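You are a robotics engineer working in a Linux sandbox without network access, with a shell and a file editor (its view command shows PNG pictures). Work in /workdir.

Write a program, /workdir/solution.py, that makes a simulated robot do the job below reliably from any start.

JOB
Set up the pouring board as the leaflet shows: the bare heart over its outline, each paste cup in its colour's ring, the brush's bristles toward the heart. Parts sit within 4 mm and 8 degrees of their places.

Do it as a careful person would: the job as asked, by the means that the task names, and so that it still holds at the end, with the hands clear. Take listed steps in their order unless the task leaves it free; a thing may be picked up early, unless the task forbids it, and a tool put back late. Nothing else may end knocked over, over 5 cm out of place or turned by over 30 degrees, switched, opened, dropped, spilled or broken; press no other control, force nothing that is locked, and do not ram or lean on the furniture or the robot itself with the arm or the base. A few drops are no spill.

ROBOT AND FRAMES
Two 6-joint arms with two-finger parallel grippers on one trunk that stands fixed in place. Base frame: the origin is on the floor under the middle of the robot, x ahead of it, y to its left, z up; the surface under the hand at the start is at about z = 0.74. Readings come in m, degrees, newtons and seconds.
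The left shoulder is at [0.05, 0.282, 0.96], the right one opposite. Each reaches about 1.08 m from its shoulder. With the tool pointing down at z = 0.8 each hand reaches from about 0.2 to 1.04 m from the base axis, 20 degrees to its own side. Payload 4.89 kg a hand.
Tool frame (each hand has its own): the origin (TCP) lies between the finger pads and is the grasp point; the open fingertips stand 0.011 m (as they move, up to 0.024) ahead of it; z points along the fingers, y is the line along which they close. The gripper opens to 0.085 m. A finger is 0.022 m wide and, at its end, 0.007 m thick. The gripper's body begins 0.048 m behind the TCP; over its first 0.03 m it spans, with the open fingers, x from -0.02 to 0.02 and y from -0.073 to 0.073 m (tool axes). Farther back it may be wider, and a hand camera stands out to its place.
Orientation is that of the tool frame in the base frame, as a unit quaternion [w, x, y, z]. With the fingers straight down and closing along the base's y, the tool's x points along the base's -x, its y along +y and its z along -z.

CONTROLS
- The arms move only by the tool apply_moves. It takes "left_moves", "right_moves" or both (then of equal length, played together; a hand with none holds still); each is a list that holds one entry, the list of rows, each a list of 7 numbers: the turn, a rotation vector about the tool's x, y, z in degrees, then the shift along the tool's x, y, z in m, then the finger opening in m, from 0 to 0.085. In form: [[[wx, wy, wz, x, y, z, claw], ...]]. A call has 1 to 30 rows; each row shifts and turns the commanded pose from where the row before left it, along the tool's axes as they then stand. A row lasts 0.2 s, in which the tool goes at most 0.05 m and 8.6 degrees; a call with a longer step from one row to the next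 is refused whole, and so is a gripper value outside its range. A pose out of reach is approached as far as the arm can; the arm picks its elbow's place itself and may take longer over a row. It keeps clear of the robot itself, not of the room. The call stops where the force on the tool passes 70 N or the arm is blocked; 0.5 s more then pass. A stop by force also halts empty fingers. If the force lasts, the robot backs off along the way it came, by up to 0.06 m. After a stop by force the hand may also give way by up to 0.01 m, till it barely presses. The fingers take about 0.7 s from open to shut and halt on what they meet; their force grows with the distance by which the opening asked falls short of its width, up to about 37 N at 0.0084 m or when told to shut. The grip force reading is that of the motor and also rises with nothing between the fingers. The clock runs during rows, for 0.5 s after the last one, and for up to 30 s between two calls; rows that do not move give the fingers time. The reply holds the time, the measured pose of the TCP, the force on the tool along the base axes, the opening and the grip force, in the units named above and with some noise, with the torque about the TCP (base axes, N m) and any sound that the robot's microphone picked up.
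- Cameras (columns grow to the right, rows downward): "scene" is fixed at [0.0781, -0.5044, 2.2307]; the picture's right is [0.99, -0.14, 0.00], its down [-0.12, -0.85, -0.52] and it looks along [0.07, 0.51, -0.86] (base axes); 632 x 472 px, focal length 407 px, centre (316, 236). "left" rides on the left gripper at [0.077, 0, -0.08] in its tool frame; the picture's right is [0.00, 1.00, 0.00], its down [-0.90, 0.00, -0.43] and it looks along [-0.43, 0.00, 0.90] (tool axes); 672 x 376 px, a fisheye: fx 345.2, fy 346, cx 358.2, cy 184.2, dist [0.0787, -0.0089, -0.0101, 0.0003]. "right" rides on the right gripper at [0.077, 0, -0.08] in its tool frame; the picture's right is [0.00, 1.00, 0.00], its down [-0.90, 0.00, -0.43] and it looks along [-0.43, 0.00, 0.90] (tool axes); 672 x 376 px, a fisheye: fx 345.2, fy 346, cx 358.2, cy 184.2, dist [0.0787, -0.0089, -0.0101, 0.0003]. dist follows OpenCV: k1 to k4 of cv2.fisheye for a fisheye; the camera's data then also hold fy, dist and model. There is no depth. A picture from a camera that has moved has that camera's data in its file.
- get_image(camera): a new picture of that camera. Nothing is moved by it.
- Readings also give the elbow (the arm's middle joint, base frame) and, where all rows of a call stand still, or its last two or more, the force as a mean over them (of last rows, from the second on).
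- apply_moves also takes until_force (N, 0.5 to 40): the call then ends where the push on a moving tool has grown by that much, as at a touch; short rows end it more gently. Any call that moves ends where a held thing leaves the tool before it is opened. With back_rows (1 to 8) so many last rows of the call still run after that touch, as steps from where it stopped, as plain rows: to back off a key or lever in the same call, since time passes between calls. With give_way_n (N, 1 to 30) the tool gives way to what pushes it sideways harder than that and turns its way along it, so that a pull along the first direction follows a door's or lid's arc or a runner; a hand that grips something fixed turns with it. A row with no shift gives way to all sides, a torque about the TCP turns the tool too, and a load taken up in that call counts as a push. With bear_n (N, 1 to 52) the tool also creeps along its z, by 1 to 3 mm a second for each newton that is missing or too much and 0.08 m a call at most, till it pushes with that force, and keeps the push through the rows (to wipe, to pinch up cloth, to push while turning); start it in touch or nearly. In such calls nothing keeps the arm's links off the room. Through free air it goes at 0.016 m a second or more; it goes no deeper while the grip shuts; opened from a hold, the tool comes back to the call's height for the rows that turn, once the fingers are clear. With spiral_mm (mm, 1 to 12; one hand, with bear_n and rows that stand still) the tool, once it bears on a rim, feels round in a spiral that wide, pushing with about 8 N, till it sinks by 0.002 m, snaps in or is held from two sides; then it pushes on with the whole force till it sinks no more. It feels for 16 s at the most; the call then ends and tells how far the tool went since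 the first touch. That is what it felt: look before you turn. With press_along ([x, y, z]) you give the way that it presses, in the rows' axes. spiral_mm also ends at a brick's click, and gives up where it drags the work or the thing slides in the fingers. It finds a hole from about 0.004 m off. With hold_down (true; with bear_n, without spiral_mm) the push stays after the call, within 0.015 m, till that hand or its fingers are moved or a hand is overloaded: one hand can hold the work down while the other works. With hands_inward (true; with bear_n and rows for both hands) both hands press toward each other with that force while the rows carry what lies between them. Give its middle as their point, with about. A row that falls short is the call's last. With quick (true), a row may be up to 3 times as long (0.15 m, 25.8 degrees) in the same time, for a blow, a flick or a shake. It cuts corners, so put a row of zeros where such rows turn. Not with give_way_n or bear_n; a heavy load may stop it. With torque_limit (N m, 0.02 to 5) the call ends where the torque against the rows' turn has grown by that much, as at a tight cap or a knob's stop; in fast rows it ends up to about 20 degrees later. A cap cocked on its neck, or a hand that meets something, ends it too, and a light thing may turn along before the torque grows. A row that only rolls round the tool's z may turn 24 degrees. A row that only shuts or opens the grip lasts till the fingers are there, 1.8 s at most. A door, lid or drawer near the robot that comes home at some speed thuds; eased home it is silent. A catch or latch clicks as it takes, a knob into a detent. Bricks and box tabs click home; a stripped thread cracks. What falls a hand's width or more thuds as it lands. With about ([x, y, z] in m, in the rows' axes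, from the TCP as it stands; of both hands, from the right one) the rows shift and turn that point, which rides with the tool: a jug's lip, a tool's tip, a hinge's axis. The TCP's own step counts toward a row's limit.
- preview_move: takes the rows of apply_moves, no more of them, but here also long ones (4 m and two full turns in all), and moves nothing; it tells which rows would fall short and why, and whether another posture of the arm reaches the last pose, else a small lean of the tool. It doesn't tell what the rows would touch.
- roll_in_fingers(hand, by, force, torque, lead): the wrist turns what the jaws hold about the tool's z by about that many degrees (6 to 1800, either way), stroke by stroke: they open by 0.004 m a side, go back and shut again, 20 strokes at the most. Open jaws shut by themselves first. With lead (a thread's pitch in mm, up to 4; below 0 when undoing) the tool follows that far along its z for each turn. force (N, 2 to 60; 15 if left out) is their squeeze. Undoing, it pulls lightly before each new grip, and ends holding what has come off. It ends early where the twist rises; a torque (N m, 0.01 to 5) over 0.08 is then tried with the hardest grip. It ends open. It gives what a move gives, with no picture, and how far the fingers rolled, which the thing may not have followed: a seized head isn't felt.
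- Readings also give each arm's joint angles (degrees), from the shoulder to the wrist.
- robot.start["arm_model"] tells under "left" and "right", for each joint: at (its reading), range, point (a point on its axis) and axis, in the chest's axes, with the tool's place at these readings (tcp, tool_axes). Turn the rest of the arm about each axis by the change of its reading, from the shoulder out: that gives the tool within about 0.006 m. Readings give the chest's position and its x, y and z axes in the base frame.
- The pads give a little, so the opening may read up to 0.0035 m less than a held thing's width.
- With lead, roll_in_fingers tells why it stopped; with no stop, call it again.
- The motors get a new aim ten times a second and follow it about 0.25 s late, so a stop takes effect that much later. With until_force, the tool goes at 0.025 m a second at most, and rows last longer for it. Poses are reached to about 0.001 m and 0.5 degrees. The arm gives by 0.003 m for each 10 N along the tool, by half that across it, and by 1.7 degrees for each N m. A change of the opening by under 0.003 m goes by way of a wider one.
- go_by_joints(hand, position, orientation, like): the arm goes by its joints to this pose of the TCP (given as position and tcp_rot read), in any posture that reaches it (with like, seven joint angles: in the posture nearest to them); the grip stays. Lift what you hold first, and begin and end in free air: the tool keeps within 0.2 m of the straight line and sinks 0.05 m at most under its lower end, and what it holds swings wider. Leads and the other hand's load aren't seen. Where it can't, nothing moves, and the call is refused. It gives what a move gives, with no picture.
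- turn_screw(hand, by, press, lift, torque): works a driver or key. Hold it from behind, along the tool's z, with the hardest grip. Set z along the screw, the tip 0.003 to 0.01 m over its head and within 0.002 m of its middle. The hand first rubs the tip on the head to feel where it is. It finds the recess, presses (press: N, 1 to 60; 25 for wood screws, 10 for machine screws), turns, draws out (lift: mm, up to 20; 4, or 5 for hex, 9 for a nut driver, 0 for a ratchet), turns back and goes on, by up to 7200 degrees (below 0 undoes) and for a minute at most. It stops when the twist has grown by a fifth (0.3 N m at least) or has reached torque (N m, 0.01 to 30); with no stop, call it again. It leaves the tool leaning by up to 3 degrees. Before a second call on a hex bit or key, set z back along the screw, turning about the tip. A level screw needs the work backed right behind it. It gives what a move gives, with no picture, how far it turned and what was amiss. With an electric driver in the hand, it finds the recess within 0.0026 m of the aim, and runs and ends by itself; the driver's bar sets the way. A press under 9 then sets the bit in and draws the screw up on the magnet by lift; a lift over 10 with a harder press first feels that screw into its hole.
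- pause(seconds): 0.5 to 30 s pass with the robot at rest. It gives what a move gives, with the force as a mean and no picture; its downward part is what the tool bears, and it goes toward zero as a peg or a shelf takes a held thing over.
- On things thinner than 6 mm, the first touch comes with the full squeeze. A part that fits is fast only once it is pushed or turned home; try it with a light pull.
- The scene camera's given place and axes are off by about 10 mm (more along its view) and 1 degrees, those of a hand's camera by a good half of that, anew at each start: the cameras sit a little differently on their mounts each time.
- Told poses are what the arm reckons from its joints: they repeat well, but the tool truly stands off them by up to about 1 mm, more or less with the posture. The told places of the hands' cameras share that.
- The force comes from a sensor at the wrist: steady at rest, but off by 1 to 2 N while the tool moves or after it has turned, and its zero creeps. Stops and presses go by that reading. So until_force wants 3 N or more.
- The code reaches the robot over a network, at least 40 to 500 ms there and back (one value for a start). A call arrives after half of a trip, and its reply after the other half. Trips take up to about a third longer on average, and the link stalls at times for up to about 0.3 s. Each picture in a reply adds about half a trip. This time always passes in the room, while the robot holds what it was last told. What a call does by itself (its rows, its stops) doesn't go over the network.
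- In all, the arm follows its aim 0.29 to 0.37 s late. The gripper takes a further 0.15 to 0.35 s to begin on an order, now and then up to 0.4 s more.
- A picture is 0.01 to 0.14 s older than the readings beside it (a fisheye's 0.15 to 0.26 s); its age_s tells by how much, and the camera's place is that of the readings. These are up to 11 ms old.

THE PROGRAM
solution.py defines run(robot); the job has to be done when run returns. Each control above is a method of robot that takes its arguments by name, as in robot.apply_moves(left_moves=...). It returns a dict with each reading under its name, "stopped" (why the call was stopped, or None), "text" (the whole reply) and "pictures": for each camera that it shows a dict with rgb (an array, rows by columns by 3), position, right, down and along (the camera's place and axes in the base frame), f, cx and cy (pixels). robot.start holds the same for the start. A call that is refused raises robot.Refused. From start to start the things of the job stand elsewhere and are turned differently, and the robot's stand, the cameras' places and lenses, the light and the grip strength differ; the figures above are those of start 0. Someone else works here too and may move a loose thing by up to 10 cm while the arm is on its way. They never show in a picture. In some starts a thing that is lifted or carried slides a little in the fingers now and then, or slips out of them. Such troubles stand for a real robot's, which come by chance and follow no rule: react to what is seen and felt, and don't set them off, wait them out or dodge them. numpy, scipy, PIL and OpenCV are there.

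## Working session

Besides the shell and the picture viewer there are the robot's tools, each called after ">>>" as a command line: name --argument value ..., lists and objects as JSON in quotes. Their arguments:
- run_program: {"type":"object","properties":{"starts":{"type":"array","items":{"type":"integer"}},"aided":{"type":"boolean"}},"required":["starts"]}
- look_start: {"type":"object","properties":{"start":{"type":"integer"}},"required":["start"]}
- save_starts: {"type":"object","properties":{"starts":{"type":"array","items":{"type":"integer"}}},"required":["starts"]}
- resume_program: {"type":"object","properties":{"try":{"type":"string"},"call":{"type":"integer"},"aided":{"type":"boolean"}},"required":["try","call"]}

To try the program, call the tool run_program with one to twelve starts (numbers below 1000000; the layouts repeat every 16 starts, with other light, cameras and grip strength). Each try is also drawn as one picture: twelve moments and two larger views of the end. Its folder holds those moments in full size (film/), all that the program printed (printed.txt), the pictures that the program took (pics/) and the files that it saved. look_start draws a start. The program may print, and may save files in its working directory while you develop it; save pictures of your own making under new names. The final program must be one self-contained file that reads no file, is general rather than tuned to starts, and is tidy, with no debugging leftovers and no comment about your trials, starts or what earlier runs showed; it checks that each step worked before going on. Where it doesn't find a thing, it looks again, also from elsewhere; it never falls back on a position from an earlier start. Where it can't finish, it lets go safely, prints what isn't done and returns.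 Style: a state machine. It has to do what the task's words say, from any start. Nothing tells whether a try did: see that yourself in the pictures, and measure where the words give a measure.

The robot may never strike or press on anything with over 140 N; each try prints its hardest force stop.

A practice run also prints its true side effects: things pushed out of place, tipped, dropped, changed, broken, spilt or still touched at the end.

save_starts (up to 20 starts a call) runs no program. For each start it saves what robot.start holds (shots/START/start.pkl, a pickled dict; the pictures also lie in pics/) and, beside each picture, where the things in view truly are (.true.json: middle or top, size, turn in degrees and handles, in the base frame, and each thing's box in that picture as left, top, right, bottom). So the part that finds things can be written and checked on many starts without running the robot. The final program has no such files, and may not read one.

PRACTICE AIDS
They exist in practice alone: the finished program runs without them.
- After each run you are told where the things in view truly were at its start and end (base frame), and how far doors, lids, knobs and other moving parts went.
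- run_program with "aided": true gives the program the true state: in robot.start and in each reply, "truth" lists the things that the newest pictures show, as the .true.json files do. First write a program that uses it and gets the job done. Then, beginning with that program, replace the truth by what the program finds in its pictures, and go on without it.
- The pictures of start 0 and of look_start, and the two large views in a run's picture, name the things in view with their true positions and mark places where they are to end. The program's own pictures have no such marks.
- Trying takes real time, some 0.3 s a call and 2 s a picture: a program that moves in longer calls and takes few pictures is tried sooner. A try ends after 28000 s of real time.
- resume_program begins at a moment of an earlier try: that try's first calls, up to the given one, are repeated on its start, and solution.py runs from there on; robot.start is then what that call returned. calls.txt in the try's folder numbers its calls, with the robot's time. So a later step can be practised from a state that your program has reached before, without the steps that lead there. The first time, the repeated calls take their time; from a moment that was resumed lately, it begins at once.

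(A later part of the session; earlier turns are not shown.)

>>> run_program --starts '[138,139,140,141,142,143,144,145]' --aided true

```text
start 138: the program ran to its end; ended at 699 s after 336 calls; force stops 0; side effects: none; picture: runs/028_start138/film.png
truly, at the start (base frame, m): pouring board middle [0.725, 0.06, 0.761], turned -90.0 degrees; small riser cup middle [0.533, -0.028, 0.76], turned -155.0 degrees; small riser cup middle [0.559, -0.195, 0.76], turned -102.0 degrees; small riser cup middle [0.677, -0.277, 0.76], turned 79.0 degrees; small riser cup middle [1.019, -0.279, 0.76], turned 141.0 degrees; bare plywood heart middle [0.827, 0.386, 0.775], turned -71.0 degrees; red paste cup middle [0.796, -0.174, 0.768], turned 51.0 degrees; gold paste cup middle [0.582, -0.338, 0.768], turned -74.0 degrees; silver paste cup middle [0.69, -0.163, 0.768], turned 121.0 degrees; alcohol dropper middle [0.759, -0.269, 0.789], turned 5.0 degrees; dabbing brush middle [0.597, 0.39, 0.768], turned -85.0 degrees; upright stir stick middle [0.637, 0.309, 0.809], turned -85.0 degrees; brush holder middle [0.612, 0.372, 0.76], turned -85.0 degrees; purple heart paperweight middle [0.623, -0.505, 0.748], turned -80.0 degrees; board rest middle [0.832, 0.387, 0.756], turned -79.0 degrees; pendant box middle [0.745, -0.505, 0.748], turned -97.0 degrees
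truly, at the end (base frame, m): pouring board middle [0.725, 0.06, 0.761], turned -90.0 degrees; small riser cup middle [0.695, 0.104, 0.774], turned -141.0 degrees; small riser cup middle [0.761, 0.092, 0.774], turned -73.0 degrees; small riser cup middle [0.696, 0.167, 0.774], turned 107.0 degrees; bare plywood heart middle [0.711, 0.135, 0.797], turned -90.0 degrees; red paste cup middle [0.801, -0.003, 0.782], turned 67.0 degrees; gold paste cup middle [0.8, -0.072, 0.782], turned -59.0 degrees; silver paste cup middle [0.728, -0.002, 0.782], turned 137.0 degrees; alcohol dropper middle [0.728, -0.072, 0.803], turned 20.0 degrees; dabbing brush middle [0.627, -0.01, 0.77], turned -90.0 degrees; upright stir stick middle [0.669, -0.074, 0.811], turned -90.0 degrees; purple heart paperweight middle [0.623, -0.505, 0.748], turned -80.0 degrees; pink mailer left front ear middle [0.566, -0.673, 0.741], turned to -0.0 degrees (shut 90.0, open 0.0); pink mailer left inner wall middle [0.645, -0.599, 0.741], turned to -0.0 degrees (shut 90.0, open 0.0); brush holder middle [0.614, 0.372, 0.76], turned -86.0 degrees; puzzle piece middle [0.625, 0.665, 0.752], turned -71.0 degrees
truly, parts that move: pink mailer left front ear turns from 90 (shut) to 0 (open) degrees: -0 at the start, -0 to -0 on the way, -0 at the end; pink mailer left inner wall turns from 90 (shut) to 0 (open) degrees: -0 at the start, -0 to -0 on the way, -0 at the end; pink mailer left wall top turns from 90 (shut) to 0 (open) degrees: -0 at the start, -0 to -0 on the way, -0 at the end; pink mailer left outer wall turns from 90 (shut) to 0 (open) degrees: -0 at the start, -0 to -0 on the way, -0 at the end; pink mailer left lid wing turns from 90 (shut) to 0 (open) degrees: 0 at the start, 0 to 0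 on the way, 0 at the end
The pouring board is set up.

start 139: the program ran to its end; ended at 695 s after 335 calls; force stops 0; side effects: none; picture: runs/028_start139/film.png
truly, at the start (base frame, m): pouring board middle [0.705, 0.163, 0.761], turned -178.0 degrees; small riser cup middle [0.581, -0.02, 0.76], turned 1.0 degrees; small riser cup middle [0.612, -0.2, 0.76], turned 113.0 degrees; small riser cup middle [0.76, -0.173, 0.76], turned -106.0 degrees; small riser cup middle [0.86, -0.049, 0.76], turned 124.0 degrees; bare plywood heart middle [0.81, 0.404, 0.775], turned -82.0 degrees; red paste cup middle [0.855, -0.27, 0.768], turned 135.0 degrees; gold paste cup middle [0.771, -0.043, 0.768], turned -62.0 degrees; silver paste cup middle [0.95, -0.232, 0.768], turned 175.0 degrees; alcohol dropper middle [0.678, -0.053, 0.789], turned 20.0 degrees; dabbing brush middle [0.629, 0.403, 0.768], turned -81.0 degrees; upright stir stick middle [0.674, 0.325, 0.809], turned -81.0 degrees; brush holder middle [0.645, 0.386, 0.76], turned -81.0 degrees; purple heart paperweight middle [0.673, -0.455, 0.748], turned -80.0 degrees; pendant box middle [0.795, -0.455, 0.748], turned -97.0 degrees
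truly, at the end (base frame, m): pouring board middle [0.705, 0.163, 0.761], turned -178.0 degrees; small riser cup middle [0.737, 0.128, 0.774], turned 19.0 degrees; small riser cup middle [0.749, 0.195, 0.774], turned -74.0 degrees; small riser cup middle [0.825, 0.131, 0.774], turned 142.0 degrees; bare plywood heart middle [0.78, 0.179, 0.797], turned -177.0 degrees; red paste cup middle [0.647, 0.086, 0.782], turned 167.0 degrees; gold paste cup middle [0.576, 0.084, 0.782], turned -45.0 degrees; silver paste cup middle [0.643, 0.158, 0.782], turned -154.0 degrees; alcohol dropper middle [0.574, 0.157, 0.803], turned 37.0 degrees; dabbing brush middle [0.632, 0.259, 0.77], turned -178.0 degrees; upright stir stick middle [0.57, 0.213, 0.811], turned -177.0 degrees; pink mailer left front ear middle [0.616, -0.623, 0.741], turned to -0.0 degrees (shut 90.0, open 0.0); brush holder middle [0.645, 0.386, 0.76], turned -81.0 degrees; purple heart paperweight middle [0.673, -0.455, 0.748], turned -80.0 degrees; pink mailer left inner wall middle [0.695, -0.549, 0.741], turned to -0.0 degrees (shut 90.0, open 0.0); pink mailer left wall top middle [0.695, -0.58, 0.741], turned to -0.0 degrees (shut 90.0, open 0.0)
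truly, parts that move: pink mailer left front ear turns from 90 (shut) to 0 (open) degrees: -0 at the start, -0 to -0 on the way, -0 at the end; pink mailer left inner wall turns from 90 (shut) to 0 (open) degrees: -0 at the start, -0 to -0 on the way, -0 at the end; pink mailer left wall top turns from 90 (shut) to 0 (open) degrees: -0 at the start, -0 to -0 on the way, -0 at the end; pink mailer front wall turns from 90 (shut) to 0 (open) degrees: 0 at the start, 0 to 0 on the way, 0 at the end
The pouring board is set up.

start 140: the program ran to its end; ended at 1016 s after 437 calls; force stops 0; side effects: none; picture: runs/028_start140/film.png
truly, at the start (base frame, m): pouring board middle [0.648, 0.15, 0.761], turned 15.0 degrees; small riser cup middle [0.926, 0.015, 0.76], turned -19.0 degrees; small riser cup middle [0.896, -0.099, 0.76], turned -154.0 degrees; small riser cup middle [0.89, 0.292, 0.76], turned 101.0 degrees; small riser cup middle [0.903, 0.193, 0.76], turned -64.0 degrees; bare plywood heart middle [0.853, 0.431, 0.775], turned -92.0 degrees; red paste cup middle [0.895, -0.206, 0.768], turned 108.0 degrees; gold paste cup middle [0.737, -0.06, 0.768], turned -179.0 degrees; silver paste cup middle [0.719, -0.199, 0.768], turned -55.0 degrees; alcohol dropper middle [1.051, -0.173, 0.789], turned -22.0 degrees; dabbing brush middle [0.614, 0.437, 0.768], turned -121.0 degrees; upright stir stick middle [0.598, 0.349, 0.809], turned -121.0 degrees; brush holder middle [0.614, 0.414, 0.76], turned -121.0 degrees; purple heart paperweight middle [0.723, -0.405, 0.748], turned -80.0 degrees; pendant box middle [0.845, -0.405, 0.748], turned -97.0 degrees; pink mailer left inner wall middle [0.745, -0.499, 0.741], turned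 to -0.0 degrees (shut 90.0, open 0.0)
truly, at the end (base frame, m): pouring board middle [0.65, 0.148, 0.761], turned 15.0 degrees; small riser cup middle [0.615, 0.108, 0.774], turned -29.0 degrees; small riser cup middle [0.525, 0.153, 0.774], turned -123.0 degrees; small riser cup middle [0.556, 0.093, 0.774], turned 71.0 degrees; small riser cup middle [0.611, 0.176, 0.774], turned -62.0 degrees; bare plywood heart middle [0.58, 0.118, 0.797], turned 15.0 degrees; red paste cup middle [0.689, 0.238, 0.782], turned 153.0 degrees; gold paste cup middle [0.758, 0.254, 0.782], turned -149.0 degrees; silver paste cup middle [0.708, 0.166, 0.782], turned -17.0 degrees; alcohol dropper middle [0.776, 0.186, 0.803], turned 27.0 degrees; dabbing brush middle [0.745, 0.072, 0.77], turned 15.0 degrees; upright stir stick middle [0.794, 0.13, 0.811], turned -165.0 degrees; brush holder middle [0.617, 0.412, 0.76], turned -122.0 degrees; pink mailer left front ear middle [0.666, -0.573, 0.741], turned to -0.0 degrees (shut 90.0, open 0.0); pink mailer front wall middle [0.665, -0.68, 0.741], turned to 0.0 degrees (shut 90.0, open 0.0)
truly, parts that move: pink mailer left inner wall turns from 90 (shut) to 0 (open) degrees: -0 at the start, -0 to -0 on the way, -0 at the end; pink mailer left front ear turns from 90 (shut) to 0 (open) degrees: -0 at the start, -0 to -0 on the way, -0 at the end; pink mailer front wall turns from 90 (shut) to 0 (open) degrees: 0 at the start, 0 to 0 on the way, 0 at the end; pink mailer left outer wall turns from 90 (shut) to 0 (open) degrees: -0 at the start, -0 to -0 on the way, -0 at the end; pink mailer left wall top turns from 90 (shut) to 0 (open) degrees: -0 at the start, -0 to -0 on the way, -0 at the end
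APPROACH: the riser cup 3 is not where it was
CARRY: the right arm stopped in row 15 (right hand): the held thing left the tool; the commanded pose is now the measured one
CARRY: the right arm stopped in row 14 (right hand): the held thing left the tool; the commanded pose is now the measured one
The pouring board is set up.

start 141: the program ran to its end; ended at 901 s after 362 calls; force stops 0; side effects: none; picture: runs/028_start141/film.png
truly, at the start (base frame, m): pouring board middle [0.742, 0.108, 0.761], turned -92.0 degrees; small riser cup middle [0.487, 0.117, 0.76], turned -80.0 degrees; small riser cup middle [0.63, -0.191, 0.76], turned -10.0 degrees; small riser cup middle [0.938, -0.215, 0.76], turned 6.0 degrees; small riser cup middle [0.752, -0.137, 0.76], turned 82.0 degrees; bare plywood heart middle [0.785, 0.393, 0.775], turned -91.0 degrees; red paste cup middle [0.764, -0.233, 0.768], turned 111.0 degrees; gold paste cup middle [0.571, -0.111, 0.768], turned 102.0 degrees; silver paste cup middle [0.624, -0.287, 0.768], turned 10.0 degrees; alcohol dropper middle [0.455, -0.156, 0.789], turned -101.0 degrees; dabbing brush middle [0.529, 0.43, 0.768], turned -91.0 degrees; upright stir stick middle [0.559, 0.346, 0.809], turned -91.0 degrees; purple heart paperweight middle [0.623, -0.455, 0.748], turned -80.0 degrees; brush holder middle [0.541, 0.41, 0.76], turned -91.0 degrees; pendant box middle [0.745, -0.455, 0.748], turned -97.0 degrees; pink mailer left inner wall middle [0.645, -0.549, 0.741], turned to -0.0 degrees (shut 90.0, open 0.0)
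truly, at the end (base frame, m): pouring board middle [0.742, 0.108, 0.761], turned -92.0 degrees; small riser cup middle [0.714, 0.153, 0.774], turned -83.0 degrees; small riser cup middle [0.716, 0.214, 0.774], turned 17.0 degrees; small riser cup middle [0.784, 0.226, 0.774], turned 34.0 degrees; small riser cup middle [0.78, 0.137, 0.774], turned 93.0 degrees; bare plywood heart middle [0.731, 0.184, 0.797], turned -92.0 degrees; red paste cup middle [0.815, 0.043, 0.782], turned 124.0 degrees; gold paste cup middle [0.811, -0.026, 0.782], turned 114.0 degrees; silver paste cup middle [0.742, 0.045, 0.782], turned 22.0 degrees; alcohol dropper middle [0.739, -0.025, 0.803], turned -89.0 degrees; dabbing brush middle [0.641, 0.042, 0.77], turned -92.0 degrees; upright stir stick middle [0.681, -0.024, 0.811], turned -92.0 degrees; brush holder middle [0.541, 0.41, 0.76], turned -91.0 degrees; pink mailer left front ear middle [0.566, -0.623, 0.741], turned to -0.0 degrees (shut 90.0, open 0.0); purple heart paperweight middle [0.623, -0.455, 0.748], turned -80.0 degrees; pink mailer left inner wall middle [0.645, -0.549, 0.741], turned to -0.0 degrees (shut 90.0, open 0.0)
truly, parts that move: pink mailer left inner wall turns from 90 (shut) to 0 (open) degrees: -0 at the start, -0 to -0 on the way, -0 at the end; pink mailer left front ear turns from 90 (shut) to 0 (open) degrees: -0 at the start, -0 to -0 on the way, -0 at the end; pink mailer left wall top turns from 90 (shut) to 0 (open) degrees: -0 at the start, -0 to -0 on the way, -0 at the end; pink mailer left outer wall turns from 90 (shut) to 0 (open) degrees: -0 at the start, -0 to -0 on the way, -0 at the end; pink mailer front wall turns from 90 (shut) to 0 (open) degrees: 0 at the start, 0 to 0 on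 the way, 0 at the end
APPROACH: the silver paste cup is not where it was
The pouring board is set up.

start 142: the program ran to its end; ended at 687 s after 346 calls; force stops 0; side effects: none; picture: runs/028_start142/film.png
truly, at the start (base frame, m): pouring board middle [0.582, 0.098, 0.761], turned -4.0 degrees; small riser cup middle [0.659, -0.35, 0.76], turned -178.0 degrees; small riser cup middle [0.705, -0.242, 0.76], turned -6.0 degrees; small riser cup middle [0.474, -0.304, 0.76], turned 23.0 degrees; small riser cup middle [0.813, -0.277, 0.76], turned 79.0 degrees; bare plywood heart middle [0.714, 0.354, 0.775], turned -84.0 degrees; red paste cup middle [0.577, -0.129, 0.768], turned -20.0 degrees; gold paste cup middle [0.47, -0.212, 0.768], turned -11.0 degrees; silver paste cup middle [0.733, -0.325, 0.768], turned -85.0 degrees; alcohol dropper middle [0.768, -0.204, 0.789], turned 178.0 degrees; dabbing brush middle [0.473, 0.375, 0.768], turned -87.0 degrees; upright stir stick middle [0.509, 0.292, 0.809], turned -87.0 degrees; board rest middle [0.719, 0.354, 0.756], turned -92.0 degrees; brush holder middle [0.487, 0.355, 0.76], turned -87.0 degrees; pouring leaflet middle [0.92, 0.066, 0.873], turned -91.0 degrees; purple heart paperweight middle [0.573, -0.505, 0.748], turned -80.0 degrees
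truly, at the end (base frame, m): pouring board middle [0.582, 0.098, 0.761], turned -4.0 degrees; small riser cup middle [0.463, 0.143, 0.774], turned -137.0 degrees; small riser cup middle [0.536, 0.071, 0.774], turned 20.0 degrees; small riser cup middle [0.473, 0.075, 0.774], turned 65.0 degrees; bare plywood heart middle [0.506, 0.09, 0.797], turned -4.0 degrees; red paste cup middle [0.648, 0.17, 0.782], turned 6.0 degrees; gold paste cup middle [0.718, 0.164, 0.782], turned 31.0 degrees; silver paste cup middle [0.644, 0.096, 0.782], turned -59.0 degrees; alcohol dropper middle [0.714, 0.093, 0.803], turned -156.0 degrees; dabbing brush middle [0.643, -0.003, 0.77], turned -3.0 degrees; upright stir stick middle [0.712, 0.035, 0.811], turned 177.0 degrees; purple heart paperweight middle [0.573, -0.505, 0.748], turned -80.0 degrees; brush holder middle [0.487, 0.355, 0.76], turned -87.0 degrees; pink mailer left front ear middle [0.516, -0.673, 0.741], turned to -0.0 degrees (shut 90.0, open 0.0); pink mailer left inner wall middle [0.595, -0.599, 0.741], turned to -0.0 degrees (shut 90.0, open 0.0); puzzle piece middle [0.621, 0.573, 0.752], turned 10.0 degrees
truly, parts that move: pink mailer left front ear turns from 90 (shut) to 0 (open) degrees: -0 at the start, -0 to -0 on the way, -0 at the end; pink mailer left inner wall turns from 90 (shut) to 0 (open) degrees: -0 at the start, -0 to -0 on the way, -0 at the end; pink mailer left wall top turns from 90 (shut) to 0 (open) degrees: -0 at the start, -0 to -0 on the way, -0 at the end; pink mailer left outer wall turns from 90 (shut) to 0 (open) degrees: -0 at the start, -0 to -0 on the way, -0 at the end; pink mailer left back ear turns from 90 (shut) to 0 (open) degrees: 0 at the start, 0 to 0 on the way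, 0 at the end
The pouring board is set up.

start 143: the program ran to its end; ended at 876 s after 376 calls; force stops 0; side effects: none; picture: runs/028_start143/film.png
truly, at the start (base frame, m): pouring board middle [0.849, 0.114, 0.761], turned -91.0 degrees; small riser cup middle [0.6, -0.044, 0.76], turned -11.0 degrees; small riser cup middle [0.912, -0.231, 0.76], turned -43.0 degrees; small riser cup middle [0.655, -0.23, 0.76], turned 167.0 degrees; small riser cup middle [0.958, -0.145, 0.76], turned 113.0 degrees; bare plywood heart middle [0.879, 0.418, 0.775], turned -81.0 degrees; red paste cup middle [1.083, -0.195, 0.768], turned 119.0 degrees; gold paste cup middle [0.768, -0.156, 0.768], turned 154.0 degrees; silver paste cup middle [0.856, -0.139, 0.768], turned 108.0 degrees; alcohol dropper middle [0.753, -0.231, 0.789], turned -66.0 degrees; dabbing brush middle [0.606, 0.316, 0.768], turned -72.0 degrees; upright stir stick middle [0.663, 0.246, 0.809], turned -72.0 degrees; purple heart paperweight middle [0.723, -0.455, 0.748], turned -80.0 degrees; brush holder middle [0.624, 0.301, 0.76], turned -72.0 degrees; pink mailer left inner wall middle [0.745, -0.549, 0.741], turned to -0.0 degrees (shut 90.0, open 0.0); pink mailer left wall top middle [0.745, -0.58, 0.741], turned to -0.0 degrees (shut 90.0, open 0.0)
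truly, at the end (base frame, m): pouring board middle [0.849, 0.114, 0.761], turned -91.0 degrees; small riser cup middle [0.819, 0.158, 0.774], turned 2.0 degrees; small riser cup middle [0.819, 0.222, 0.774], turned -14.0 degrees; small riser cup middle [0.885, 0.146, 0.774], turned 126.0 degrees; bare plywood heart middle [0.836, 0.189, 0.797], turned -91.0 degrees; red paste cup middle [0.923, 0.05, 0.782], turned 179.0 degrees; gold paste cup middle [0.922, -0.019, 0.782], turned 153.0 degrees; silver paste cup middle [0.851, 0.052, 0.782], turned 123.0 degrees; alcohol dropper middle [0.851, -0.018, 0.803], turned -52.0 degrees; dabbing brush middle [0.75, 0.044, 0.77], turned -91.0 degrees; upright stir stick middle [0.793, -0.019, 0.811], turned -91.0 degrees; pink mailer left front ear middle [0.666, -0.623, 0.741], turned to -0.0 degrees (shut 90.0, open 0.0)
truly, parts that move: pink mailer left inner wall turns from 90 (shut) to 0 (open) degrees: -0 at the start, -0 to -0 on the way, -0 at the end; pink mailer left wall top turns from 90 (shut) to 0 (open) degrees: -0 at the start, -0 to -0 on the way, -0 at the end; pink mailer left front ear turns from 90 (shut) to 0 (open) degrees: -0 at the start, -0 to -0 on the way, -0 at the end; pink mailer left outer wall turns from 90 (shut) to 0 (open) degrees: -0 at the start, -0 to -0 on the way, -0 at the end; pink mailer left back ear turns from 90 (shut) to 0 (open) degrees: 0 at the start, 0 to 0 on the way, 0 at the end
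The pouring board is set up.

start 144: the program ran to its end; ended at 764 s after 341 calls; force stops 0; side effects: none; picture: runs/028_start144/film.png
truly, at the start (base frame, m): pouring board middle [0.618, 0.189, 0.761], turned 170.0 degrees; small riser cup middle [0.731, -0.075, 0.76], turned 154.0 degrees; small riser cup middle [0.674, -0.172, 0.76], turned -7.0 degrees; small riser cup middle [0.435, -0.028, 0.76], turned 86.0 degrees; small riser cup middle [0.865, -0.105, 0.76], turned -49.0 degrees; bare plywood heart middle [0.77, 0.491, 0.775], turned -90.0 degrees; red paste cup middle [0.845, -0.227, 0.768], turned 6.0 degrees; gold paste cup middle [0.465, -0.223, 0.768], turned -94.0 degrees; silver paste cup middle [0.601, -0.165, 0.768], turned 91.0 degrees; alcohol dropper middle [0.774, -0.221, 0.789], turned 43.0 degrees; dabbing brush middle [0.573, 0.488, 0.768], turned -69.0 degrees; upright stir stick middle [0.632, 0.421, 0.809], turned -69.0 degrees; brush holder middle [0.592, 0.474, 0.76], turned -69.0 degrees; board rest middle [0.775, 0.491, 0.756], turned -98.0 degrees; purple heart paperweight middle [0.623, -0.405, 0.748], turned -80.0 degrees; pendant box middle [0.745, -0.405, 0.748], turned -97.0 degrees
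truly, at the end (base frame, m): pouring board middle [0.618, 0.189, 0.761], turned 170.0 degrees; small riser cup middle [0.73, 0.132, 0.774], turned 160.0 degrees; small riser cup middle [0.666, 0.21, 0.774], turned 13.0 degrees; small riser cup middle [0.644, 0.148, 0.774], turned 91.0 degrees; small riser cup middle [0.728, 0.2, 0.774], turned -29.0 degrees; bare plywood heart middle [0.695, 0.189, 0.797], turned 170.0 degrees; red paste cup middle [0.544, 0.126, 0.782], turned 12.0 degrees; gold paste cup middle [0.474, 0.138, 0.782], turned -57.0 degrees; silver paste cup middle [0.558, 0.197, 0.782], turned 126.0 degrees; alcohol dropper middle [0.487, 0.209, 0.803], turned 78.0 degrees; dabbing brush middle [0.565, 0.297, 0.77], turned 171.0 degrees; upright stir stick middle [0.495, 0.265, 0.811], turned -9.0 degrees; pink mailer left front ear middle [0.566, -0.573, 0.741], turned to -0.0 degrees (shut 90.0, open 0.0); brush holder middle [0.592, 0.474, 0.76], turned -70.0 degrees; pink mailer front wall middle [0.565, -0.68, 0.741], turned to 0.0 degrees (shut 90.0, open 0.0); pink mailer left wall top middle [0.645, -0.53, 0.741], turned to -0.0 degrees (shut 90.0, open 0.0)
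truly, parts that move: pink mailer left front ear turns from 90 (shut) to 0 (open) degrees: -0 at the start, -0 to -0 on the way, -0 at the end; pink mailer front wall turns from 90 (shut) to 0 (open) degrees: 0 at the start, 0 to 0 on the way, 0 at the end; pink mailer left wall top turns from 90 (shut) to 0 (open) degrees: -0 at the start, -0 to -0 on the way, -0 at the end; pink mailer left inner wall turns from 90 (shut) to 0 (open) degrees: -0 at the start, -0 to -0 on the way, -0 at the end; pink mailer left lid wing turns from 90 (shut) to 0 (open) degrees: 0 at the start, 0 to 0 on the way, 0 at the end
The pouring board is set up.

start 145: the program ran to its end; ended at 833 s after 341 calls; force stops 0; side effects: none; picture: runs/028_start145/film.png
truly, at the start (base frame, m): pouring board middle [0.775, 0.11, 0.761], turned -90.0 degrees; small riser cup middle [0.558, 0.041, 0.76], turned -86.0 degrees; small riser cup middle [0.619, -0.219, 0.76], turned -65.0 degrees; small riser cup middle [0.862, -0.254, 0.76], turned -49.0 degrees; small riser cup middle [0.668, -0.107, 0.76], turned -81.0 degrees; bare plywood heart middle [0.814, 0.426, 0.775], turned -88.0 degrees; red paste cup middle [0.538, -0.189, 0.768], turned -180.0 degrees; gold paste cup middle [0.732, -0.273, 0.768], turned 87.0 degrees; silver paste cup middle [0.802, -0.159, 0.768], turned 78.0 degrees; alcohol dropper middle [1.013, -0.27, 0.789], turned 156.0 degrees; dabbing brush middle [0.537, 0.3, 0.768], turned -56.0 degrees; upright stir stick middle [0.61, 0.247, 0.809], turned -56.0 degrees; brush holder middle [0.559, 0.29, 0.76], turned -56.0 degrees; purple heart paperweight middle [0.673, -0.455, 0.748], turned -80.0 degrees; pendant box middle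 [0.795, -0.455, 0.748], turned -97.0 degrees; pink mailer left inner wall middle [0.695, -0.549, 0.741], turned to -0.0 degrees (shut 90.0, open 0.0)
truly, at the end (base frame, m): pouring board middle [0.775, 0.11, 0.761], turned -90.0 degrees; small riser cup middle [0.745, 0.154, 0.774], turned -70.0 degrees; small riser cup middle [0.745, 0.216, 0.774], turned -36.0 degrees; small riser cup middle [0.812, 0.229, 0.774], turned -50.0 degrees; small riser cup middle [0.812, 0.14, 0.774], turned -50.0 degrees; bare plywood heart middle [0.761, 0.183, 0.797], turned -90.0 degrees; red paste cup middle [0.85, 0.047, 0.782], turned -150.0 degrees; gold paste cup middle [0.851, -0.023, 0.782], turned 102.0 degrees; silver paste cup middle [0.778, 0.049, 0.782], turned 92.0 degrees; alcohol dropper middle [0.777, -0.022, 0.803], turned -174.0 degrees; dabbing brush middle [0.677, 0.041, 0.77], turned -90.0 degrees; upright stir stick middle [0.72, -0.024, 0.811], turned -90.0 degrees; pink mailer left front ear middle [0.616, -0.623, 0.741], turned to -0.0 degrees (shut 90.0, open 0.0); purple heart paperweight middle [0.673, -0.455, 0.748], turned -80.0 degrees; brush holder middle [0.559, 0.29, 0.76], turned -56.0 degrees; pink mailer left inner wall middle [0.695, -0.549, 0.741], turned to -0.0 degrees (shut 90.0, open 0.0)
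truly, parts that move: pink mailer left inner wall turns from 90 (shut) to 0 (open) degrees: -0 at the start, -0 to -0 on the way, -0 at the end; pink mailer left front ear turns from 90 (shut) to 0 (open) degrees: -0 at the start, -0 to -0 on the way, -0 at the end; pink mailer left wall top turns from 90 (shut) to 0 (open) degrees: -0 at the start, -0 to -0 on the way, -0 at the end; pink mailer left outer wall turns from 90 (shut) to 0 (open) degrees: -0 at the start, -0 to -0 on the way, -0 at the end; pink mailer left back ear turns from 90 (shut) to 0 (open) degrees: 0 at the start, 0 to 0 on the way, 0 at the end; pink mailer front wall turns from 90 (shut) to 0 (open) degrees: 0 at the start, 0 to 0 on the way, 0 at the end
The pouring board is set up.
```

```bash
cd /workdir/dev; python score.py '028*'; for d in /workdir/runs/028*; do echo "== $d"; sed -n '/^plan.*stir/,$p' $d/log.txt | cut -c1-200 | grep -v '^  grasp'; done
```

```text
028_start138 ok  ris 1.0 0.0 0.0 1.0 | plyw 1.0/0° | silv 0.0 | gold 0.0 | red  1.4 | drop 0.0 | dabb 0.0/0° | stir 2.2/t2
028_start139 ok  ris 0.7 1.2 0.9 0.9 | plyw 0.6/1° | silv 0.2 | gold 0.6 | red  1.3 | drop 1.8 | dabb 0.6/0° | stir 1.2/t1
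028_start140 ok  ris 1.5 0.5 0.5 0.6 | plyw 2.2/0° | silv 1.5 | gold 0.6 | red  2.1 | drop 1.2 | dabb 2.1/0° | stir 2.5/t2
028_start141 ok  ris 1.0 0.4 0.9 0.7 | plyw 0.9/0° | silv 1.3 | gold 1.5 | red  0.5 | drop 1.7 | dabb 0.8/0° | stir 2.5/t2
028_start142 ok  ris 0.5 0.1 0.9 0.7 | plyw 0.4/0° | silv 0.7 | gold 1.0 | red  1.9 | drop 1.2 | dabb 2.6/1° | stir 2.4/t2
028_start143 ok  ris 1.0 0.9 1.1 0.8 | plyw 1.3/0° | silv 0.1 | gold 0.4 | red  0.7 | drop 1.3 | dabb 1.7/0° | stir 2.4/t1
028_start144 ok  ris 0.4 1.1 1.2 1.2 | plyw 0.9/0° | silv 1.6 | gold 1.0 | red  0.1 | drop 0.5 | dabb 1.3/1° | stir 2.8/t2
028_start145 ok  ris 0.0 0.0 0.0 1.0 | plyw 2.2/0° | silv 1.0 | gold 1.4 | red  1.0 | drop 1.0 | dabb 1.0/0° | stir 2.0/t2
== /workdir/runs/028_start138
plan c280 v66 t579 cpu0 stir stick left lean 0,0 cost 0.6  from [0.636 0.312 0.752]
  approach c290 v69 t594 cpu0 err [ 1.1  0.9 -0.1] tilt 2.6/2 yaw 1.7 0.98/0.83/0.8mm/0.6 0.98/0.80/0.1mm/0.3 0.98/0.80/0.1mm/1.4
HIGH GRIP 27
  aim c304 v71 t624 cpu1 err [0.7 0.5 1.4] tilt 1.0/3 yaw -0.8 B[0.1 0.2] 0.91(0.85)/0.52/26.6mm/0.9
  aim c311 v73 t637 cpu1 err [0.3 0.2 0.1] tilt 1.7/2 yaw -0.3 B[-0.3  0.1] 0.94(0.85)/0.53/3.2mm/2.0
  set_down c318 v73 t653 cpu0  feel False [-0.5 -0.  35.9] feel True [-0.7  0.5 -0.4]
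  check c323 v75 t662 cpu1 err [ 1.1  0.7 -0. ] tilt 2.0/2 yaw -0.0 seat True off 1.4 B[-0.1  0.2] 0.94(0.93)/0.66/0.7mm/2.0
plan c323 v75 t662 cpu0 
inspect c333 v77 t690 cpu1  B[-0.1 -0.1] 0.99/1.00/0.5mm/0.1 B[ 0.3 -0.3] 0.95/1.00/0.4mm/0.0 B[ 0.3 -0.3] 0.93/0.92/0.8mm/0.0 B[ 0.3 -0.3] 0.95/0.77/0.8mm/0.0 B[ 0.3 -0.3] 0.64/1.00/0.7mm/0.0 B[ 0.3 
  finish c336 v77 t698 cpu0 
== /workdir/runs/028_start139
plan c279 v66 t568 cpu0 stir stick left lean 0,0 cost 0.6  from [0.673 0.328 0.752]
  approach c289 v69 t584 cpu0 err [-0.7  0.4 -0.1] tilt 3.0/2 yaw 0.6 0.84/0.66/0.3mm/0.5 0.87/0.66/0.6mm/1.9 0.96/0.66/0.3mm/4.7
HIGH GRIP 27
  aim c304 v71 t618 cpu1 err [ 0.1  0.7 -0.7] tilt 2.3/3 yaw 179.3 B[ 0.  -0.3] 0.99(0.98)/0.60/27.8mm/2.3
  aim c311 v73 t634 cpu1 err [-0.1  0.4  0.5] tilt 0.9/0 yaw 179.9 B[ 0.  -0.4] 0.95(0.91)/0.60/0.6mm/0.9
  set_down c318 v73 t650 cpu0  feel False [ 0.7  0.2 35.5] feel True [ 0.9 -0.2 -0.1]
  check c323 v75 t660 cpu1 err [-0.2  0.2 -0. ] tilt 0.3/1 yaw -0.9 seat True off 1.3 B[ 0.2 -0.2] 0.98(0.97)/0.66/1.0mm/0.3
plan c323 v75 t660 cpu0 
inspect c333 v77 t688 cpu1  B[ 0.  -0.4] 0.99/0.98/0.5mm/0.0 B[ 0.  -0.4] 0.99/1.00/1.1mm/0.0 B[0.6 0.3] 0.81/0.95/0.7mm/0.0 B[ 0.  -0.4] 0.96/0.93/0.6mm/0.0 B[ 0.  -0.4] 0.63/1.00/0.6mm/0.0 B[ 0.  -0
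  finish c335 v77 t695 cpu0 
== /workdir/runs/028_start140
plan c382 v86 t889 cpu0 stir stick left lean 0,0 cost 0.6  from [0.599 0.351 0.752]
  approach c392 v89 t906 cpu0 err [ 0.4 -2.  -0.3] tilt 5.5/3 yaw 1.5 0.91/0.66/2.2mm/2.9 0.90/0.66/0.3mm/3.0 0.99/0.66/1.7mm/1.2
HIGH GRIP 17
  aim c406 v91 t937 cpu1 err [ 1.1 -1.2  1.7] tilt 2.0/3 yaw 179.4 B[ 2.1 -1.8] 0.95(0.92)/0.47/14.7mm/1.9
  aim c413 v93 t954 cpu1 err [ 0.7 -0.7 -0.5] tilt 0.5/1 yaw 179.9 B[ 2.3 -1.9] 0.95(0.92)/0.47/2.0mm/0.5
  set_down c420 v93 t971 cpu0  feel False [-0.5 -0.3 35.6] feel True [-0.7 -0.3 -0.1]
  check c425 v95 t981 cpu1 err [ 0.4 -1.2 -0. ] tilt 1.8/2 yaw -179.8 seat True off 1.5 B[ 1.9 -2.2] 0.88(0.82)/0.76/0.9mm/1.8
plan c425 v95 t981 cpu0 
inspect c435 v97 t1010 cpu1  B[ 2.3 -1.6] 0.96/1.00/0.2mm/0.0 B[ 2.4 -2.1] 0.93/0.93/0.1mm/0.0 B[ 2.4 -2.1] 0.97/0.56/0.1mm/0.0 B[ 2.4 -2.1] 0.88/0.93/0.2mm/0.0 B[ 2.4 -2.1] 0.69/1.00/0.1mm/0.0 B[ 2.3
  finish c437 v97 t1016 cpu0 
== /workdir/runs/028_start141
plan c307 v70 t765 cpu0 stir stick left lean 0,0 cost 0.7  from [0.558 0.348 0.752]
  approach c317 v73 t785 cpu0 err [-0.5  2.1 -0. ] tilt 0.3/2 yaw 0.3 1.00/0.83/0.1mm/2.1 1.00/0.81/0.3mm/0.1 0.99/0.80/0.1mm/0.7
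HIGH GRIP 19
  aim c331 v75 t818 cpu1 err [-0.1  0.6  0.2] tilt 2.1/2 yaw -0.4 B[ 0.2 -0.3] 0.99(0.97)/0.51/18.4mm/2.3
  aim c338 v77 t833 cpu1 err [-0.4  1.5 -0.2] tilt 0.2/0 yaw 0.1 B[ 0.3 -0.3] 0.94(0.89)/0.51/0.4mm/0.4
  set_down c345 v77 t852 cpu0  feel False [-0.  -0.  36.3] feel True [-0.1  0.2 -0.1]
  check c350 v79 t862 cpu1 err [-0.4  0.9 -0.1] tilt 2.5/2 yaw -0.3 seat True off 1.9 B[ 0.3 -0.2] 0.94(0.93)/0.66/0.6mm/2.5
plan c350 v79 t862 cpu0 
inspect c360 v81 t893 cpu1  B[-0.2 -0.3] 0.98/1.00/0.2mm/0.0 B[-0.1  0.1] 0.94/0.92/0.5mm/0.0 B[-0.1  0.1] 0.98/0.92/0.9mm/0.0 B[-0.1  0.1] 0.98/0.92/0.1mm/0.0 B[-0.1  0.1] 0.67/1.00/1.1mm/0.0 B[-0.1 
  finish c362 v81 t901 cpu0 
== /workdir/runs/028_start142
plan c285 v66 t562 cpu0 stir stick right lean 0,0 cost 0.7  from [0.509 0.295 0.752]
  approach c295 v69 t577 cpu0 err [-1.6  5.  -0.1] tilt 3.1/2 yaw 0.7 0.64/0.66/0.4mm/5.0 0.78/0.66/0.6mm/1.1 0.98/0.66/1.6mm/6.2
HIGH GRIP 25
  aim c309 v71 t607 cpu1 err [-0.1 -0.1  1.8] tilt 1.8/2 yaw 179.6 B[-0.8  0.4] 0.96(0.95)/0.52/22.2mm/1.5
  aim c317 v73 t622 cpu1 err [-0.5  0.7  1.2] tilt 1.0/1 yaw 179.6 B[-0.8  0.9] 0.97(0.97)/0.58/1.4mm/0.7
  set_down c324 v73 t638 cpu0  feel False [-0.6 -0.1 35.8] feel True [ 0.2 -0.4  1.1]
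  check c329 v75 t647 cpu1 err [-1.   0.2 -0. ] tilt 2.3/2 yaw 179.4 seat True off 1.7 B[-0.9  0.3] 0.91(0.88)/0.76/0.7mm/2.3
plan c329 v75 t647 cpu0 
inspect c344 v79 t680 cpu1  B[0.6 0.4] 0.99/0.84/0.3mm/0.0 B[0.6 0.4] 0.97/0.92/2.0mm/0.0 B[0.6 0.4] 0.97/0.54/0.2mm/0.0 B[0.6 0.4] 0.96/0.93/0.3mm/0.0 B[0.6 0.4] 0.75/1.00/2.3mm/0.0 B[-0.6  0.1] 0.78
  finish c346 v79 t687 cpu0 
== /workdir/runs/028_start143
plan c320 v71 t742 cpu0 stir stick left lean 0,0 cost 0.6  from [0.661 0.249 0.752]
  approach c330 v74 t760 cpu0 err [-1.2  0.8 -0.1] tilt 2.6/2 yaw 0.6 0.99/0.66/0.2mm/0.1 0.99/0.66/0.3mm/0.1 1.00/0.66/0.2mm/3.3
HIGH GRIP 19
  aim c344 v76 t793 cpu1 err [-0.5  1.1  0.9] tilt 2.6/3 yaw -0.8 B[ 0.3 -0.2] 1.00(0.99)/0.55/17.9mm/2.4
  aim c351 v78 t809 cpu1 err [-0.2  0.2  1.5] tilt 0.9/0 yaw -0.8 B[ 0.7 -0.2] 1.00(1.00)/0.52/1.3mm/0.7
  set_down c358 v78 t827 cpu0  feel False [ 0.5 -0.4 36.6] feel True [ 0.1 -0.2  1.1]
  check c363 v80 t836 cpu1 err [-1.8  1.  -0. ] tilt 1.9/1 yaw 0.2 seat True off 1.1 B[ 0.2 -0.1] 0.71(0.48)/0.66/1.1mm/1.9
plan c363 v80 t836 cpu0 
inspect c373 v82 t867 cpu1  B[-0.1 -0.3] 0.99/1.00/0.6mm/0.2 B[-0.1  0.2] 0.89/0.92/0.2mm/0.0 B[-0.1  0.2] 0.97/0.90/0.2mm/0.0 B[-0.1  0.2] 0.98/0.91/0.3mm/0.0 B[-0.1  0.2] 0.75/1.00/0.4mm/0.0 B[-0.1 
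  finish c376 v82 t876 cpu0 
== /workdir/runs/028_start144
plan c284 v66 t628 cpu0 stir stick left lean 0,0 cost 0.6  from [0.632 0.424 0.752]
  approach c294 v69 t644 cpu0 err [-1.   2.9 -0. ] tilt 0.6/2 yaw -0.3 0.99/0.66/1.3mm/3.0 0.96/0.66/0.2mm/1.1 0.94/0.41/0.2mm/1.2
HIGH GRIP 28
  aim c309 v71 t680 cpu1 err [-0.6  0.6 -0.4] tilt 1.7/3 yaw -0.1 B[-0.3  0.1] 0.98(0.96)/0.59/28.7mm/1.8
  aim c317 v73 t699 cpu1 err [-0.8  0.3  0.5] tilt 1.1/1 yaw -0.5 B[-0.1 -0.4] 1.00(0.99)/0.58/1.9mm/0.8
  set_down c324 v73 t716 cpu0  feel False [ 0.1 -0.3 36.8] feel True [-0.1 -0.3  1.4]
  check c329 v75 t726 cpu1 err [-0.4  0.5 -0. ] tilt 2.4/2 yaw 179.1 seat True off 2.6 B[-0.1  0.1] 0.92(0.84)/0.66/0.4mm/2.4
plan c329 v75 t726 cpu0 
inspect c339 v77 t757 cpu1  B[-0.1 -0.3] 0.98/0.82/0.5mm/0.1 B[-0.1 -0.3] 0.99/1.00/0.8mm/0.0 B[-0.   0.2] 0.86/0.96/0.6mm/0.0 B[-0.   0.2] 1.00/1.00/0.7mm/0.0 B[-0.1 -0.3] 0.63/1.00/0.5mm/0.0 B[-0.1 
  finish c341 v77 t764 cpu0 
== /workdir/runs/028_start145
plan c287 v66 t703 cpu0 stir stick right lean 0,0 cost 0.6  from [0.608 0.249 0.752]
  approach c297 v69 t721 cpu0 err [-2.4  3.4 -0. ] tilt 1.9/2 yaw -0.3 0.76/0.66/1.2mm/4.7 0.98/0.66/0.2mm/0.8 0.97/0.58/1.8mm/5.5
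HIGH GRIP 26
  aim c312 v71 t758 cpu1 err [ 0.1 -0.3  0.6] tilt 1.2/2 yaw 179.8 B[-0.4 -0.2] 0.99(0.98)/0.59/24.2mm/1.1
  aim c319 v73 t774 cpu1 err [-0.1 -0.6  0.2] tilt 1.0/1 yaw 179.8 B[-0.4 -0.1] 0.99(0.99)/0.60/1.2mm/1.0
  set_down c326 v73 t793 cpu0  feel False [-0.1  0.1 36.1] feel True [-0.1  0.2  0.4]
  check c331 v75 t803 cpu1 err [ 0.9 -0.7 -0. ] tilt 1.7/2 yaw 0.1 seat True off 1.9 B[ 0.  -0.1] 0.95(0.92)/0.66/0.2mm/1.7
plan c331 v75 t803 cpu0 
inspect c339 v77 t824 cpu1  B[-0.2  0. ] 0.99/1.00/0.5mm/0.1 B[0.1 0. ] 0.97/0.93/0.5mm/0.0 B[0.1 0. ] 0.96/0.63/0.1mm/0.0 B[0.1 0. ] 0.99/0.78/0.6mm/0.0 B[0.1 0. ] 0.68/0.91/0.3mm/0.0 B[0.1 0. ] 0.81
  finish c341 v77 t832 cpu0 
```

```bash
cd /workdir; grep -v '^  grasp\|^  set_down' runs/028_start140/log.txt | cut -c1-170 | sed -n '1,70p'
```

```text
  survey c14 v6 t27 cpu8 
  calibrate c39 v16 t91 cpu11 16 views [array([ 0.08 , -4.666,  4.608,  0.817, -9.561,  4.712]), array([ 0.781,  2.902,  2.117,  4.894, -2.202,  7.548])]
search c39 v16 t91 cpu25 16 views 
plan c39 v16 t91 cpu1 riser cup 2 left lean 0,0 cost 0.3  from [0.903 0.193 0.74 ]
  approach c48 v19 t136 cpu0 err [ 0.1 -0.5  0. ] tilt 0.0/0 0.84/1.00/0.1mm/0.0 0.85/1.00/0.4mm/0.0 0.89/1.00/0.7mm/0.0
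  aim c54 v20 t147 cpu0 err [ 0.6 -0.3  0.8] tilt 0.4/1 B[-0.1  0.3] 0.88/0.57/0.7mm/0.0
  check c61 v21 t159 cpu0 err [ 0.4 -0.9 -0. ] tilt 0.0/0 seat True off 0.5 B[0.  0.2] 0.87/1.00/0.5mm/0.0
plan c61 v21 t159 cpu1 riser cup 1 left lean 15,15 cost 0.6  from [0.926 0.014 0.74 ]
  approach c70 v24 t177 cpu0 err [ 0.4 -1.1  0. ] tilt 0.0/0 0.86/1.00/0.9mm/0.0 0.86/1.00/0.6mm/0.0 0.88/1.00/1.2mm/0.0
  aim c76 v25 t188 cpu0 err [ 1.2 -0.4  0.1] tilt 0.2/1 B[ 0.7 -0.3] 0.82/0.60/7.0mm/0.0
  check c83 v26 t201 cpu0 err [ 0.9 -0.6 -0. ] tilt 0.0/0 seat True off 0.2 B[ 0.7 -0.3] 0.90/1.00/0.2mm/0.0
plan c83 v26 t201 cpu1 riser cup 4 left lean 0,0 cost 0.3  from [0.89  0.292 0.74 ]
  approach c92 v29 t217 cpu0 err [ 0.6 -1.1  0. ] tilt 0.0/0 0.85/1.00/0.9mm/0.0 0.90/1.00/0.4mm/0.0 0.93/1.00/0.7mm/0.0
  aim c98 v30 t231 cpu0 err [ 0.  -2.6 -0.6] tilt 0.3/2 B[-0.  -0.8] 0.82/0.59/1.9mm/0.0
  check c105 v31 t242 cpu0 err [ 0.7 -0.3 -0. ] tilt 0.0/0 seat True off 1.7 B[ 0.  -0.3] 0.83/0.56/1.7mm/0.0
plan c105 v31 t242 cpu1 riser cup 3 right lean 0,0 cost 0.4  from [ 0.896 -0.099  0.74 ]
!! approach c114 v33 Trouble('the riser cup 3 is not where it was') 0.86/1.00/0.3mm/0.0 0.06/1.00/6.0mm/0.0 err [72.6 14.4  0. ] tilt 0.0/0
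recover c115 v33 t270 cpu0 
search c121 v35 t280 cpu1 2 views riser cup 3 at [ 0.824 -0.115  0.74 ] err [ 0.3 -1.4  0. ] tilt 0.0/0
plan c121 v35 t280 cpu2 riser cup 3 right lean 0,0 cost 0.1  from [ 0.824 -0.115  0.74 ]
  approach c130 v38 t296 cpu0 err [-0.2 -1.   0. ] tilt 0.0/0 0.88/1.00/0.6mm/0.0 0.93/1.00/0.2mm/0.0 0.97/1.00/0.4mm/0.0
  aim c136 v39 t309 cpu0 err [ 0.1 -0.2 -0.4] tilt 0.3/1 B[-0.3  0.8] 0.96/0.58/0.8mm/0.0
  check c143 v40 t320 cpu0 err [ 0.3 -0.6 -0. ] tilt 0.0/0 seat True off 0.5 B[-0.4  0.5] 0.88/1.00/0.5mm/0.0
plan c143 v40 t320 cpu2 heart left lean 54,66 cost 3.5  from [0.854 0.43  0.775]
  approach c155 v43 t354 cpu0 err [ 1.6 -2.2  0.5] tilt 0.0/0 yaw 0.8 0.99/0.85/1.1mm/0.5 1.00/0.69/0.7mm/0.2 0.97/0.65/1.5mm/0.0
  aim c168 v44 t388 cpu1 err [ 0.8 -3.   1.6] tilt 16.3/17 yaw 0.4 B[0. 0.] 0.77/0.89/12.4mm/0.8
  check c179 v45 t411 cpu0 err [ 1.4 -0.   0.5] tilt 0.0/0 yaw 0.3 seat True off 2.2 B[ 0.1 -0.1] 0.97/1.00/2.2mm/0.2
plan c179 v45 t411 cpu2 silver paste cup right lean 0,0 cost 0.3  from [ 0.719 -0.2    0.74 ]
  approach c190 v48 t435 cpu0 err [ 0.4 -0.8  0.5] tilt 0.0/0 0.84/1.00/0.2mm/0.0 0.86/1.00/0.5mm/0.0 0.75/0.77/0.6mm/0.0
  aim c196 v49 t447 cpu0 err [-2.3 -0.9  2.3] tilt 0.2/6 B[-0.3  0.2] 0.71/0.61/12.5mm/0.0
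  aim c198 v50 t449 cpu0 err [-4.   0.6  3.8] tilt 0.2/6 B[-0.5  0.4] 0.74/0.59/2.4mm/0.0
   STOP None 8] | right joints allow a turn about the tool's z of: [180.0, -160.0] | the right tool went since the first touch: [-0.002, 0.0047, -0.0046] | chest position
  aim c206 v51 t476 cpu0 err [-2.   3.8  3.1] tilt 0.2/10 B[0.  0.1] 0.64/0.63/1.3mm/0.0
   STOP stopped in row 2 (right hand): it sank and bears again, or is held from two sides; the commanded pose is now the measured one .0059, 0.0032, -0.01] | chest positi
  check c215 v52 t503 cpu0 err [ 0.6 -0.7  0.5] tilt 0.0/0 seat True off 3.6 B[ 1.9 -1.8] 0.97/0.93/3.6mm/0.0
plan c215 v52 t503 cpu1 gold paste cup left lean 0,0 cost 0.3  from [ 0.737 -0.06   0.74 ]
  approach c226 v55 t531 cpu0 err [ 0.7 -0.4  0.5] tilt 0.0/0 0.93/1.00/0.5mm/0.0 0.90/1.00/0.3mm/0.0 0.92/1.00/0.3mm/0.0
  aim c232 v56 t543 cpu0 err [ 0.4  0.1 -0.1] tilt 0.2/0 B[ 2.  -1.5] 0.92/0.54/0.6mm/0.0
  check c239 v57 t554 cpu0 err [ 0.8 -0.8  0.5] tilt 0.0/0 seat True off 1.5 B[ 2.3 -1.6] 0.87/0.94/1.5mm/0.0
plan c239 v57 t554 cpu1 red paste cup right lean 15,15 cost 0.6  from [ 0.896 -0.207  0.74 ]
  approach c250 v60 t580 cpu0 err [ 0.7 -0.9  0.5] tilt 0.0/0 1.00/1.00/0.2mm/0.0 0.96/1.00/0.1mm/0.0 0.97/0.73/0.2mm/0.0
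  aim c256 v61 t594 cpu0 err [ 1.1 -0.7  1.8] tilt 0.2/0 B[ 1.2 -1.4] 0.89/0.37/1.9mm/0.0
  check c263 v62 t605 cpu0 err [ 0.5 -1.3  0.5] tilt 0.0/0 seat True off 0.6 B[ 1.2 -1.7] 0.98/1.00/0.6mm/0.0
plan c263 v62 t605 cpu0 dropper right lean 30,30 cost 2.0  from [ 1.053 -0.174  0.74 ]
  approach c273 v65 t626 cpu0 err [ 1.2 -0.6  0. ] tilt 0.0/0 0.87/1.00/1.1mm/0.0 0.86/1.00/0.3mm/0.0 0.77/0.92/2.6mm/0.0
   STOP stopped in row 15 (right hand): the held thing left the tool; the commanded pose is now the measured one 
!! carry c277 v65 Trouble('the right arm stopped in row 15 (right hand): the held thing left the tool; the commanded pose is now the measured one') err [ 1.2 -0.6  0. ] t
recover c279 v65 t640 cpu0 
search c287 v67 t661 cpu7 2 views dropper at [ 0.968 -0.065  0.74 ] err [ 0.6 -1.4  0. ] tilt 0.0/0
inspect c299 v69 t700 cpu1  B[ 2.1 -1.5] 0.95/1.00/1.6mm/0.4 B[ 2.2 -2. ] 0.92/0.93/0.9mm/0.0 B[ 2.2 -2. ] 0.97/0.56/0.2mm/0.0 B[ 2.2 -2. ] 0.90/0.93/0.5mm/0.0
plan c299 v69 t700 cpu1 dropper right lean 15,15 cost 1.1  from [ 0.968 -0.065  0.74 ]
  approach c310 v72 t726 cpu0 err [ 0.3 -0.9  0. ] tilt 0.0/0 0.84/1.00/0.6mm/0.0 0.89/1.00/0.2mm/0.0 0.88/0.94/0.4mm/0.0
   STOP stopped in row 14 (right hand): the held thing left the tool; the commanded pose is now the measured one 
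!! carry c314 v72 Trouble('the right arm stopped in row 14 (right hand): the held thing left the tool; the commanded pose is now the measured one') err [ 0.3 -0.9  0. ] t
recover c316 v72 t740 cpu0 
search c324 v74 t760 cpu14 2 views dropper at [0.815 0.102 0.754] err [ 1.2 -0.7  0. ] tilt 0.0/0
inspect c337 v76 t806 cpu1  B[ 2.2 -1.8] 0.96/1.00/0.3mm/0.0 B[ 2.4 -2.1] 0.91/0.93/0.1mm/0.0 B[ 2.4 -2.1] 0.96/0.53/0.0mm/0.0 B[ 2.4 -2.1] 0.90/0.93/0.0mm/0.0
plan c337 v76 t806 cpu1 dropper left lean 0,0 cost 0.2  from [0.815 0.102 0.754]
  approach c346 v79 t822 cpu0 err [ 1.4 -0.5  0. ] tilt 0.0/0 0.81/1.00/0.3mm/0.0 0.83/1.00/0.3mm/0.0 0.86/0.96/0.4mm/0.0
  aim c352 v80 t831 cpu0 err [ 1.5 -0.5 -0.3] tilt 0.1/0 B[ 1.8 -2.3] 0.97/0.56/0.7mm/0.0
  check c359 v81 t843 cpu0 err [ 0.8 -0.1 -0. ] tilt 0.0/0 seat True off 1.2 B[ 2.3 -2.2] 0.65/1.00/1.2mm/0.0
plan c359 v81 t843 cpu0 brush left lean 0,0 cost 2.7  from [0.614 0.436 0.768]
  approach c368 v84 t860 cpu0 err [ 0.3 -0.9  0. ] tilt 0.0/18 yaw -0.1 0.89/0.94/0.5mm/0.1 0.82/0.94/0.1mm/0.1 0.84/0.81/0.3mm/0.1
  aim c375 v85 t878 cpu0 err [-0.8 -0.2 -0.1] tilt 0.2/17 yaw -0.4 B[ 1.6 -1.7] 0.48/0.37/0.1mm/0.0
  check c382 v86 t889 cpu0 err [ 0.6 -0.6 -0. ] tilt 0.0/18 yaw 0.3 seat True off 1.8 B[ 1.8 -1.9] 0.76/0.94/1.8mm/0.0
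plan c382 v86 t889 cpu0 stir stick left lean 0,0 cost 0.6  from [0.599 0.351 0.752]
  approach c392 v89 t906 cpu0 err [ 0.4 -2.  -0.3] tilt 5.5/3 yaw 1.5 0.91/0.66/2.2mm/2.9 0.90/0.66/0.3mm/3.0 0.99/0.66/1.7mm/1.2
HIGH GRIP 17
  aim c406 v91 t937 cpu1 err [ 1.1 -1.2  1.7] tilt 2.0/3 yaw 179.4 B[ 2.1 -1.8] 0.95(0.92)/0.47/14.7mm/1.9
  aim c413 v93 t954 cpu1 err [ 0.7 -0.7 -0.5] tilt 0.5/1 yaw 179.9 B[ 2.3 -1.9] 0.95(0.92)/0.47/2.0mm/0.5
```

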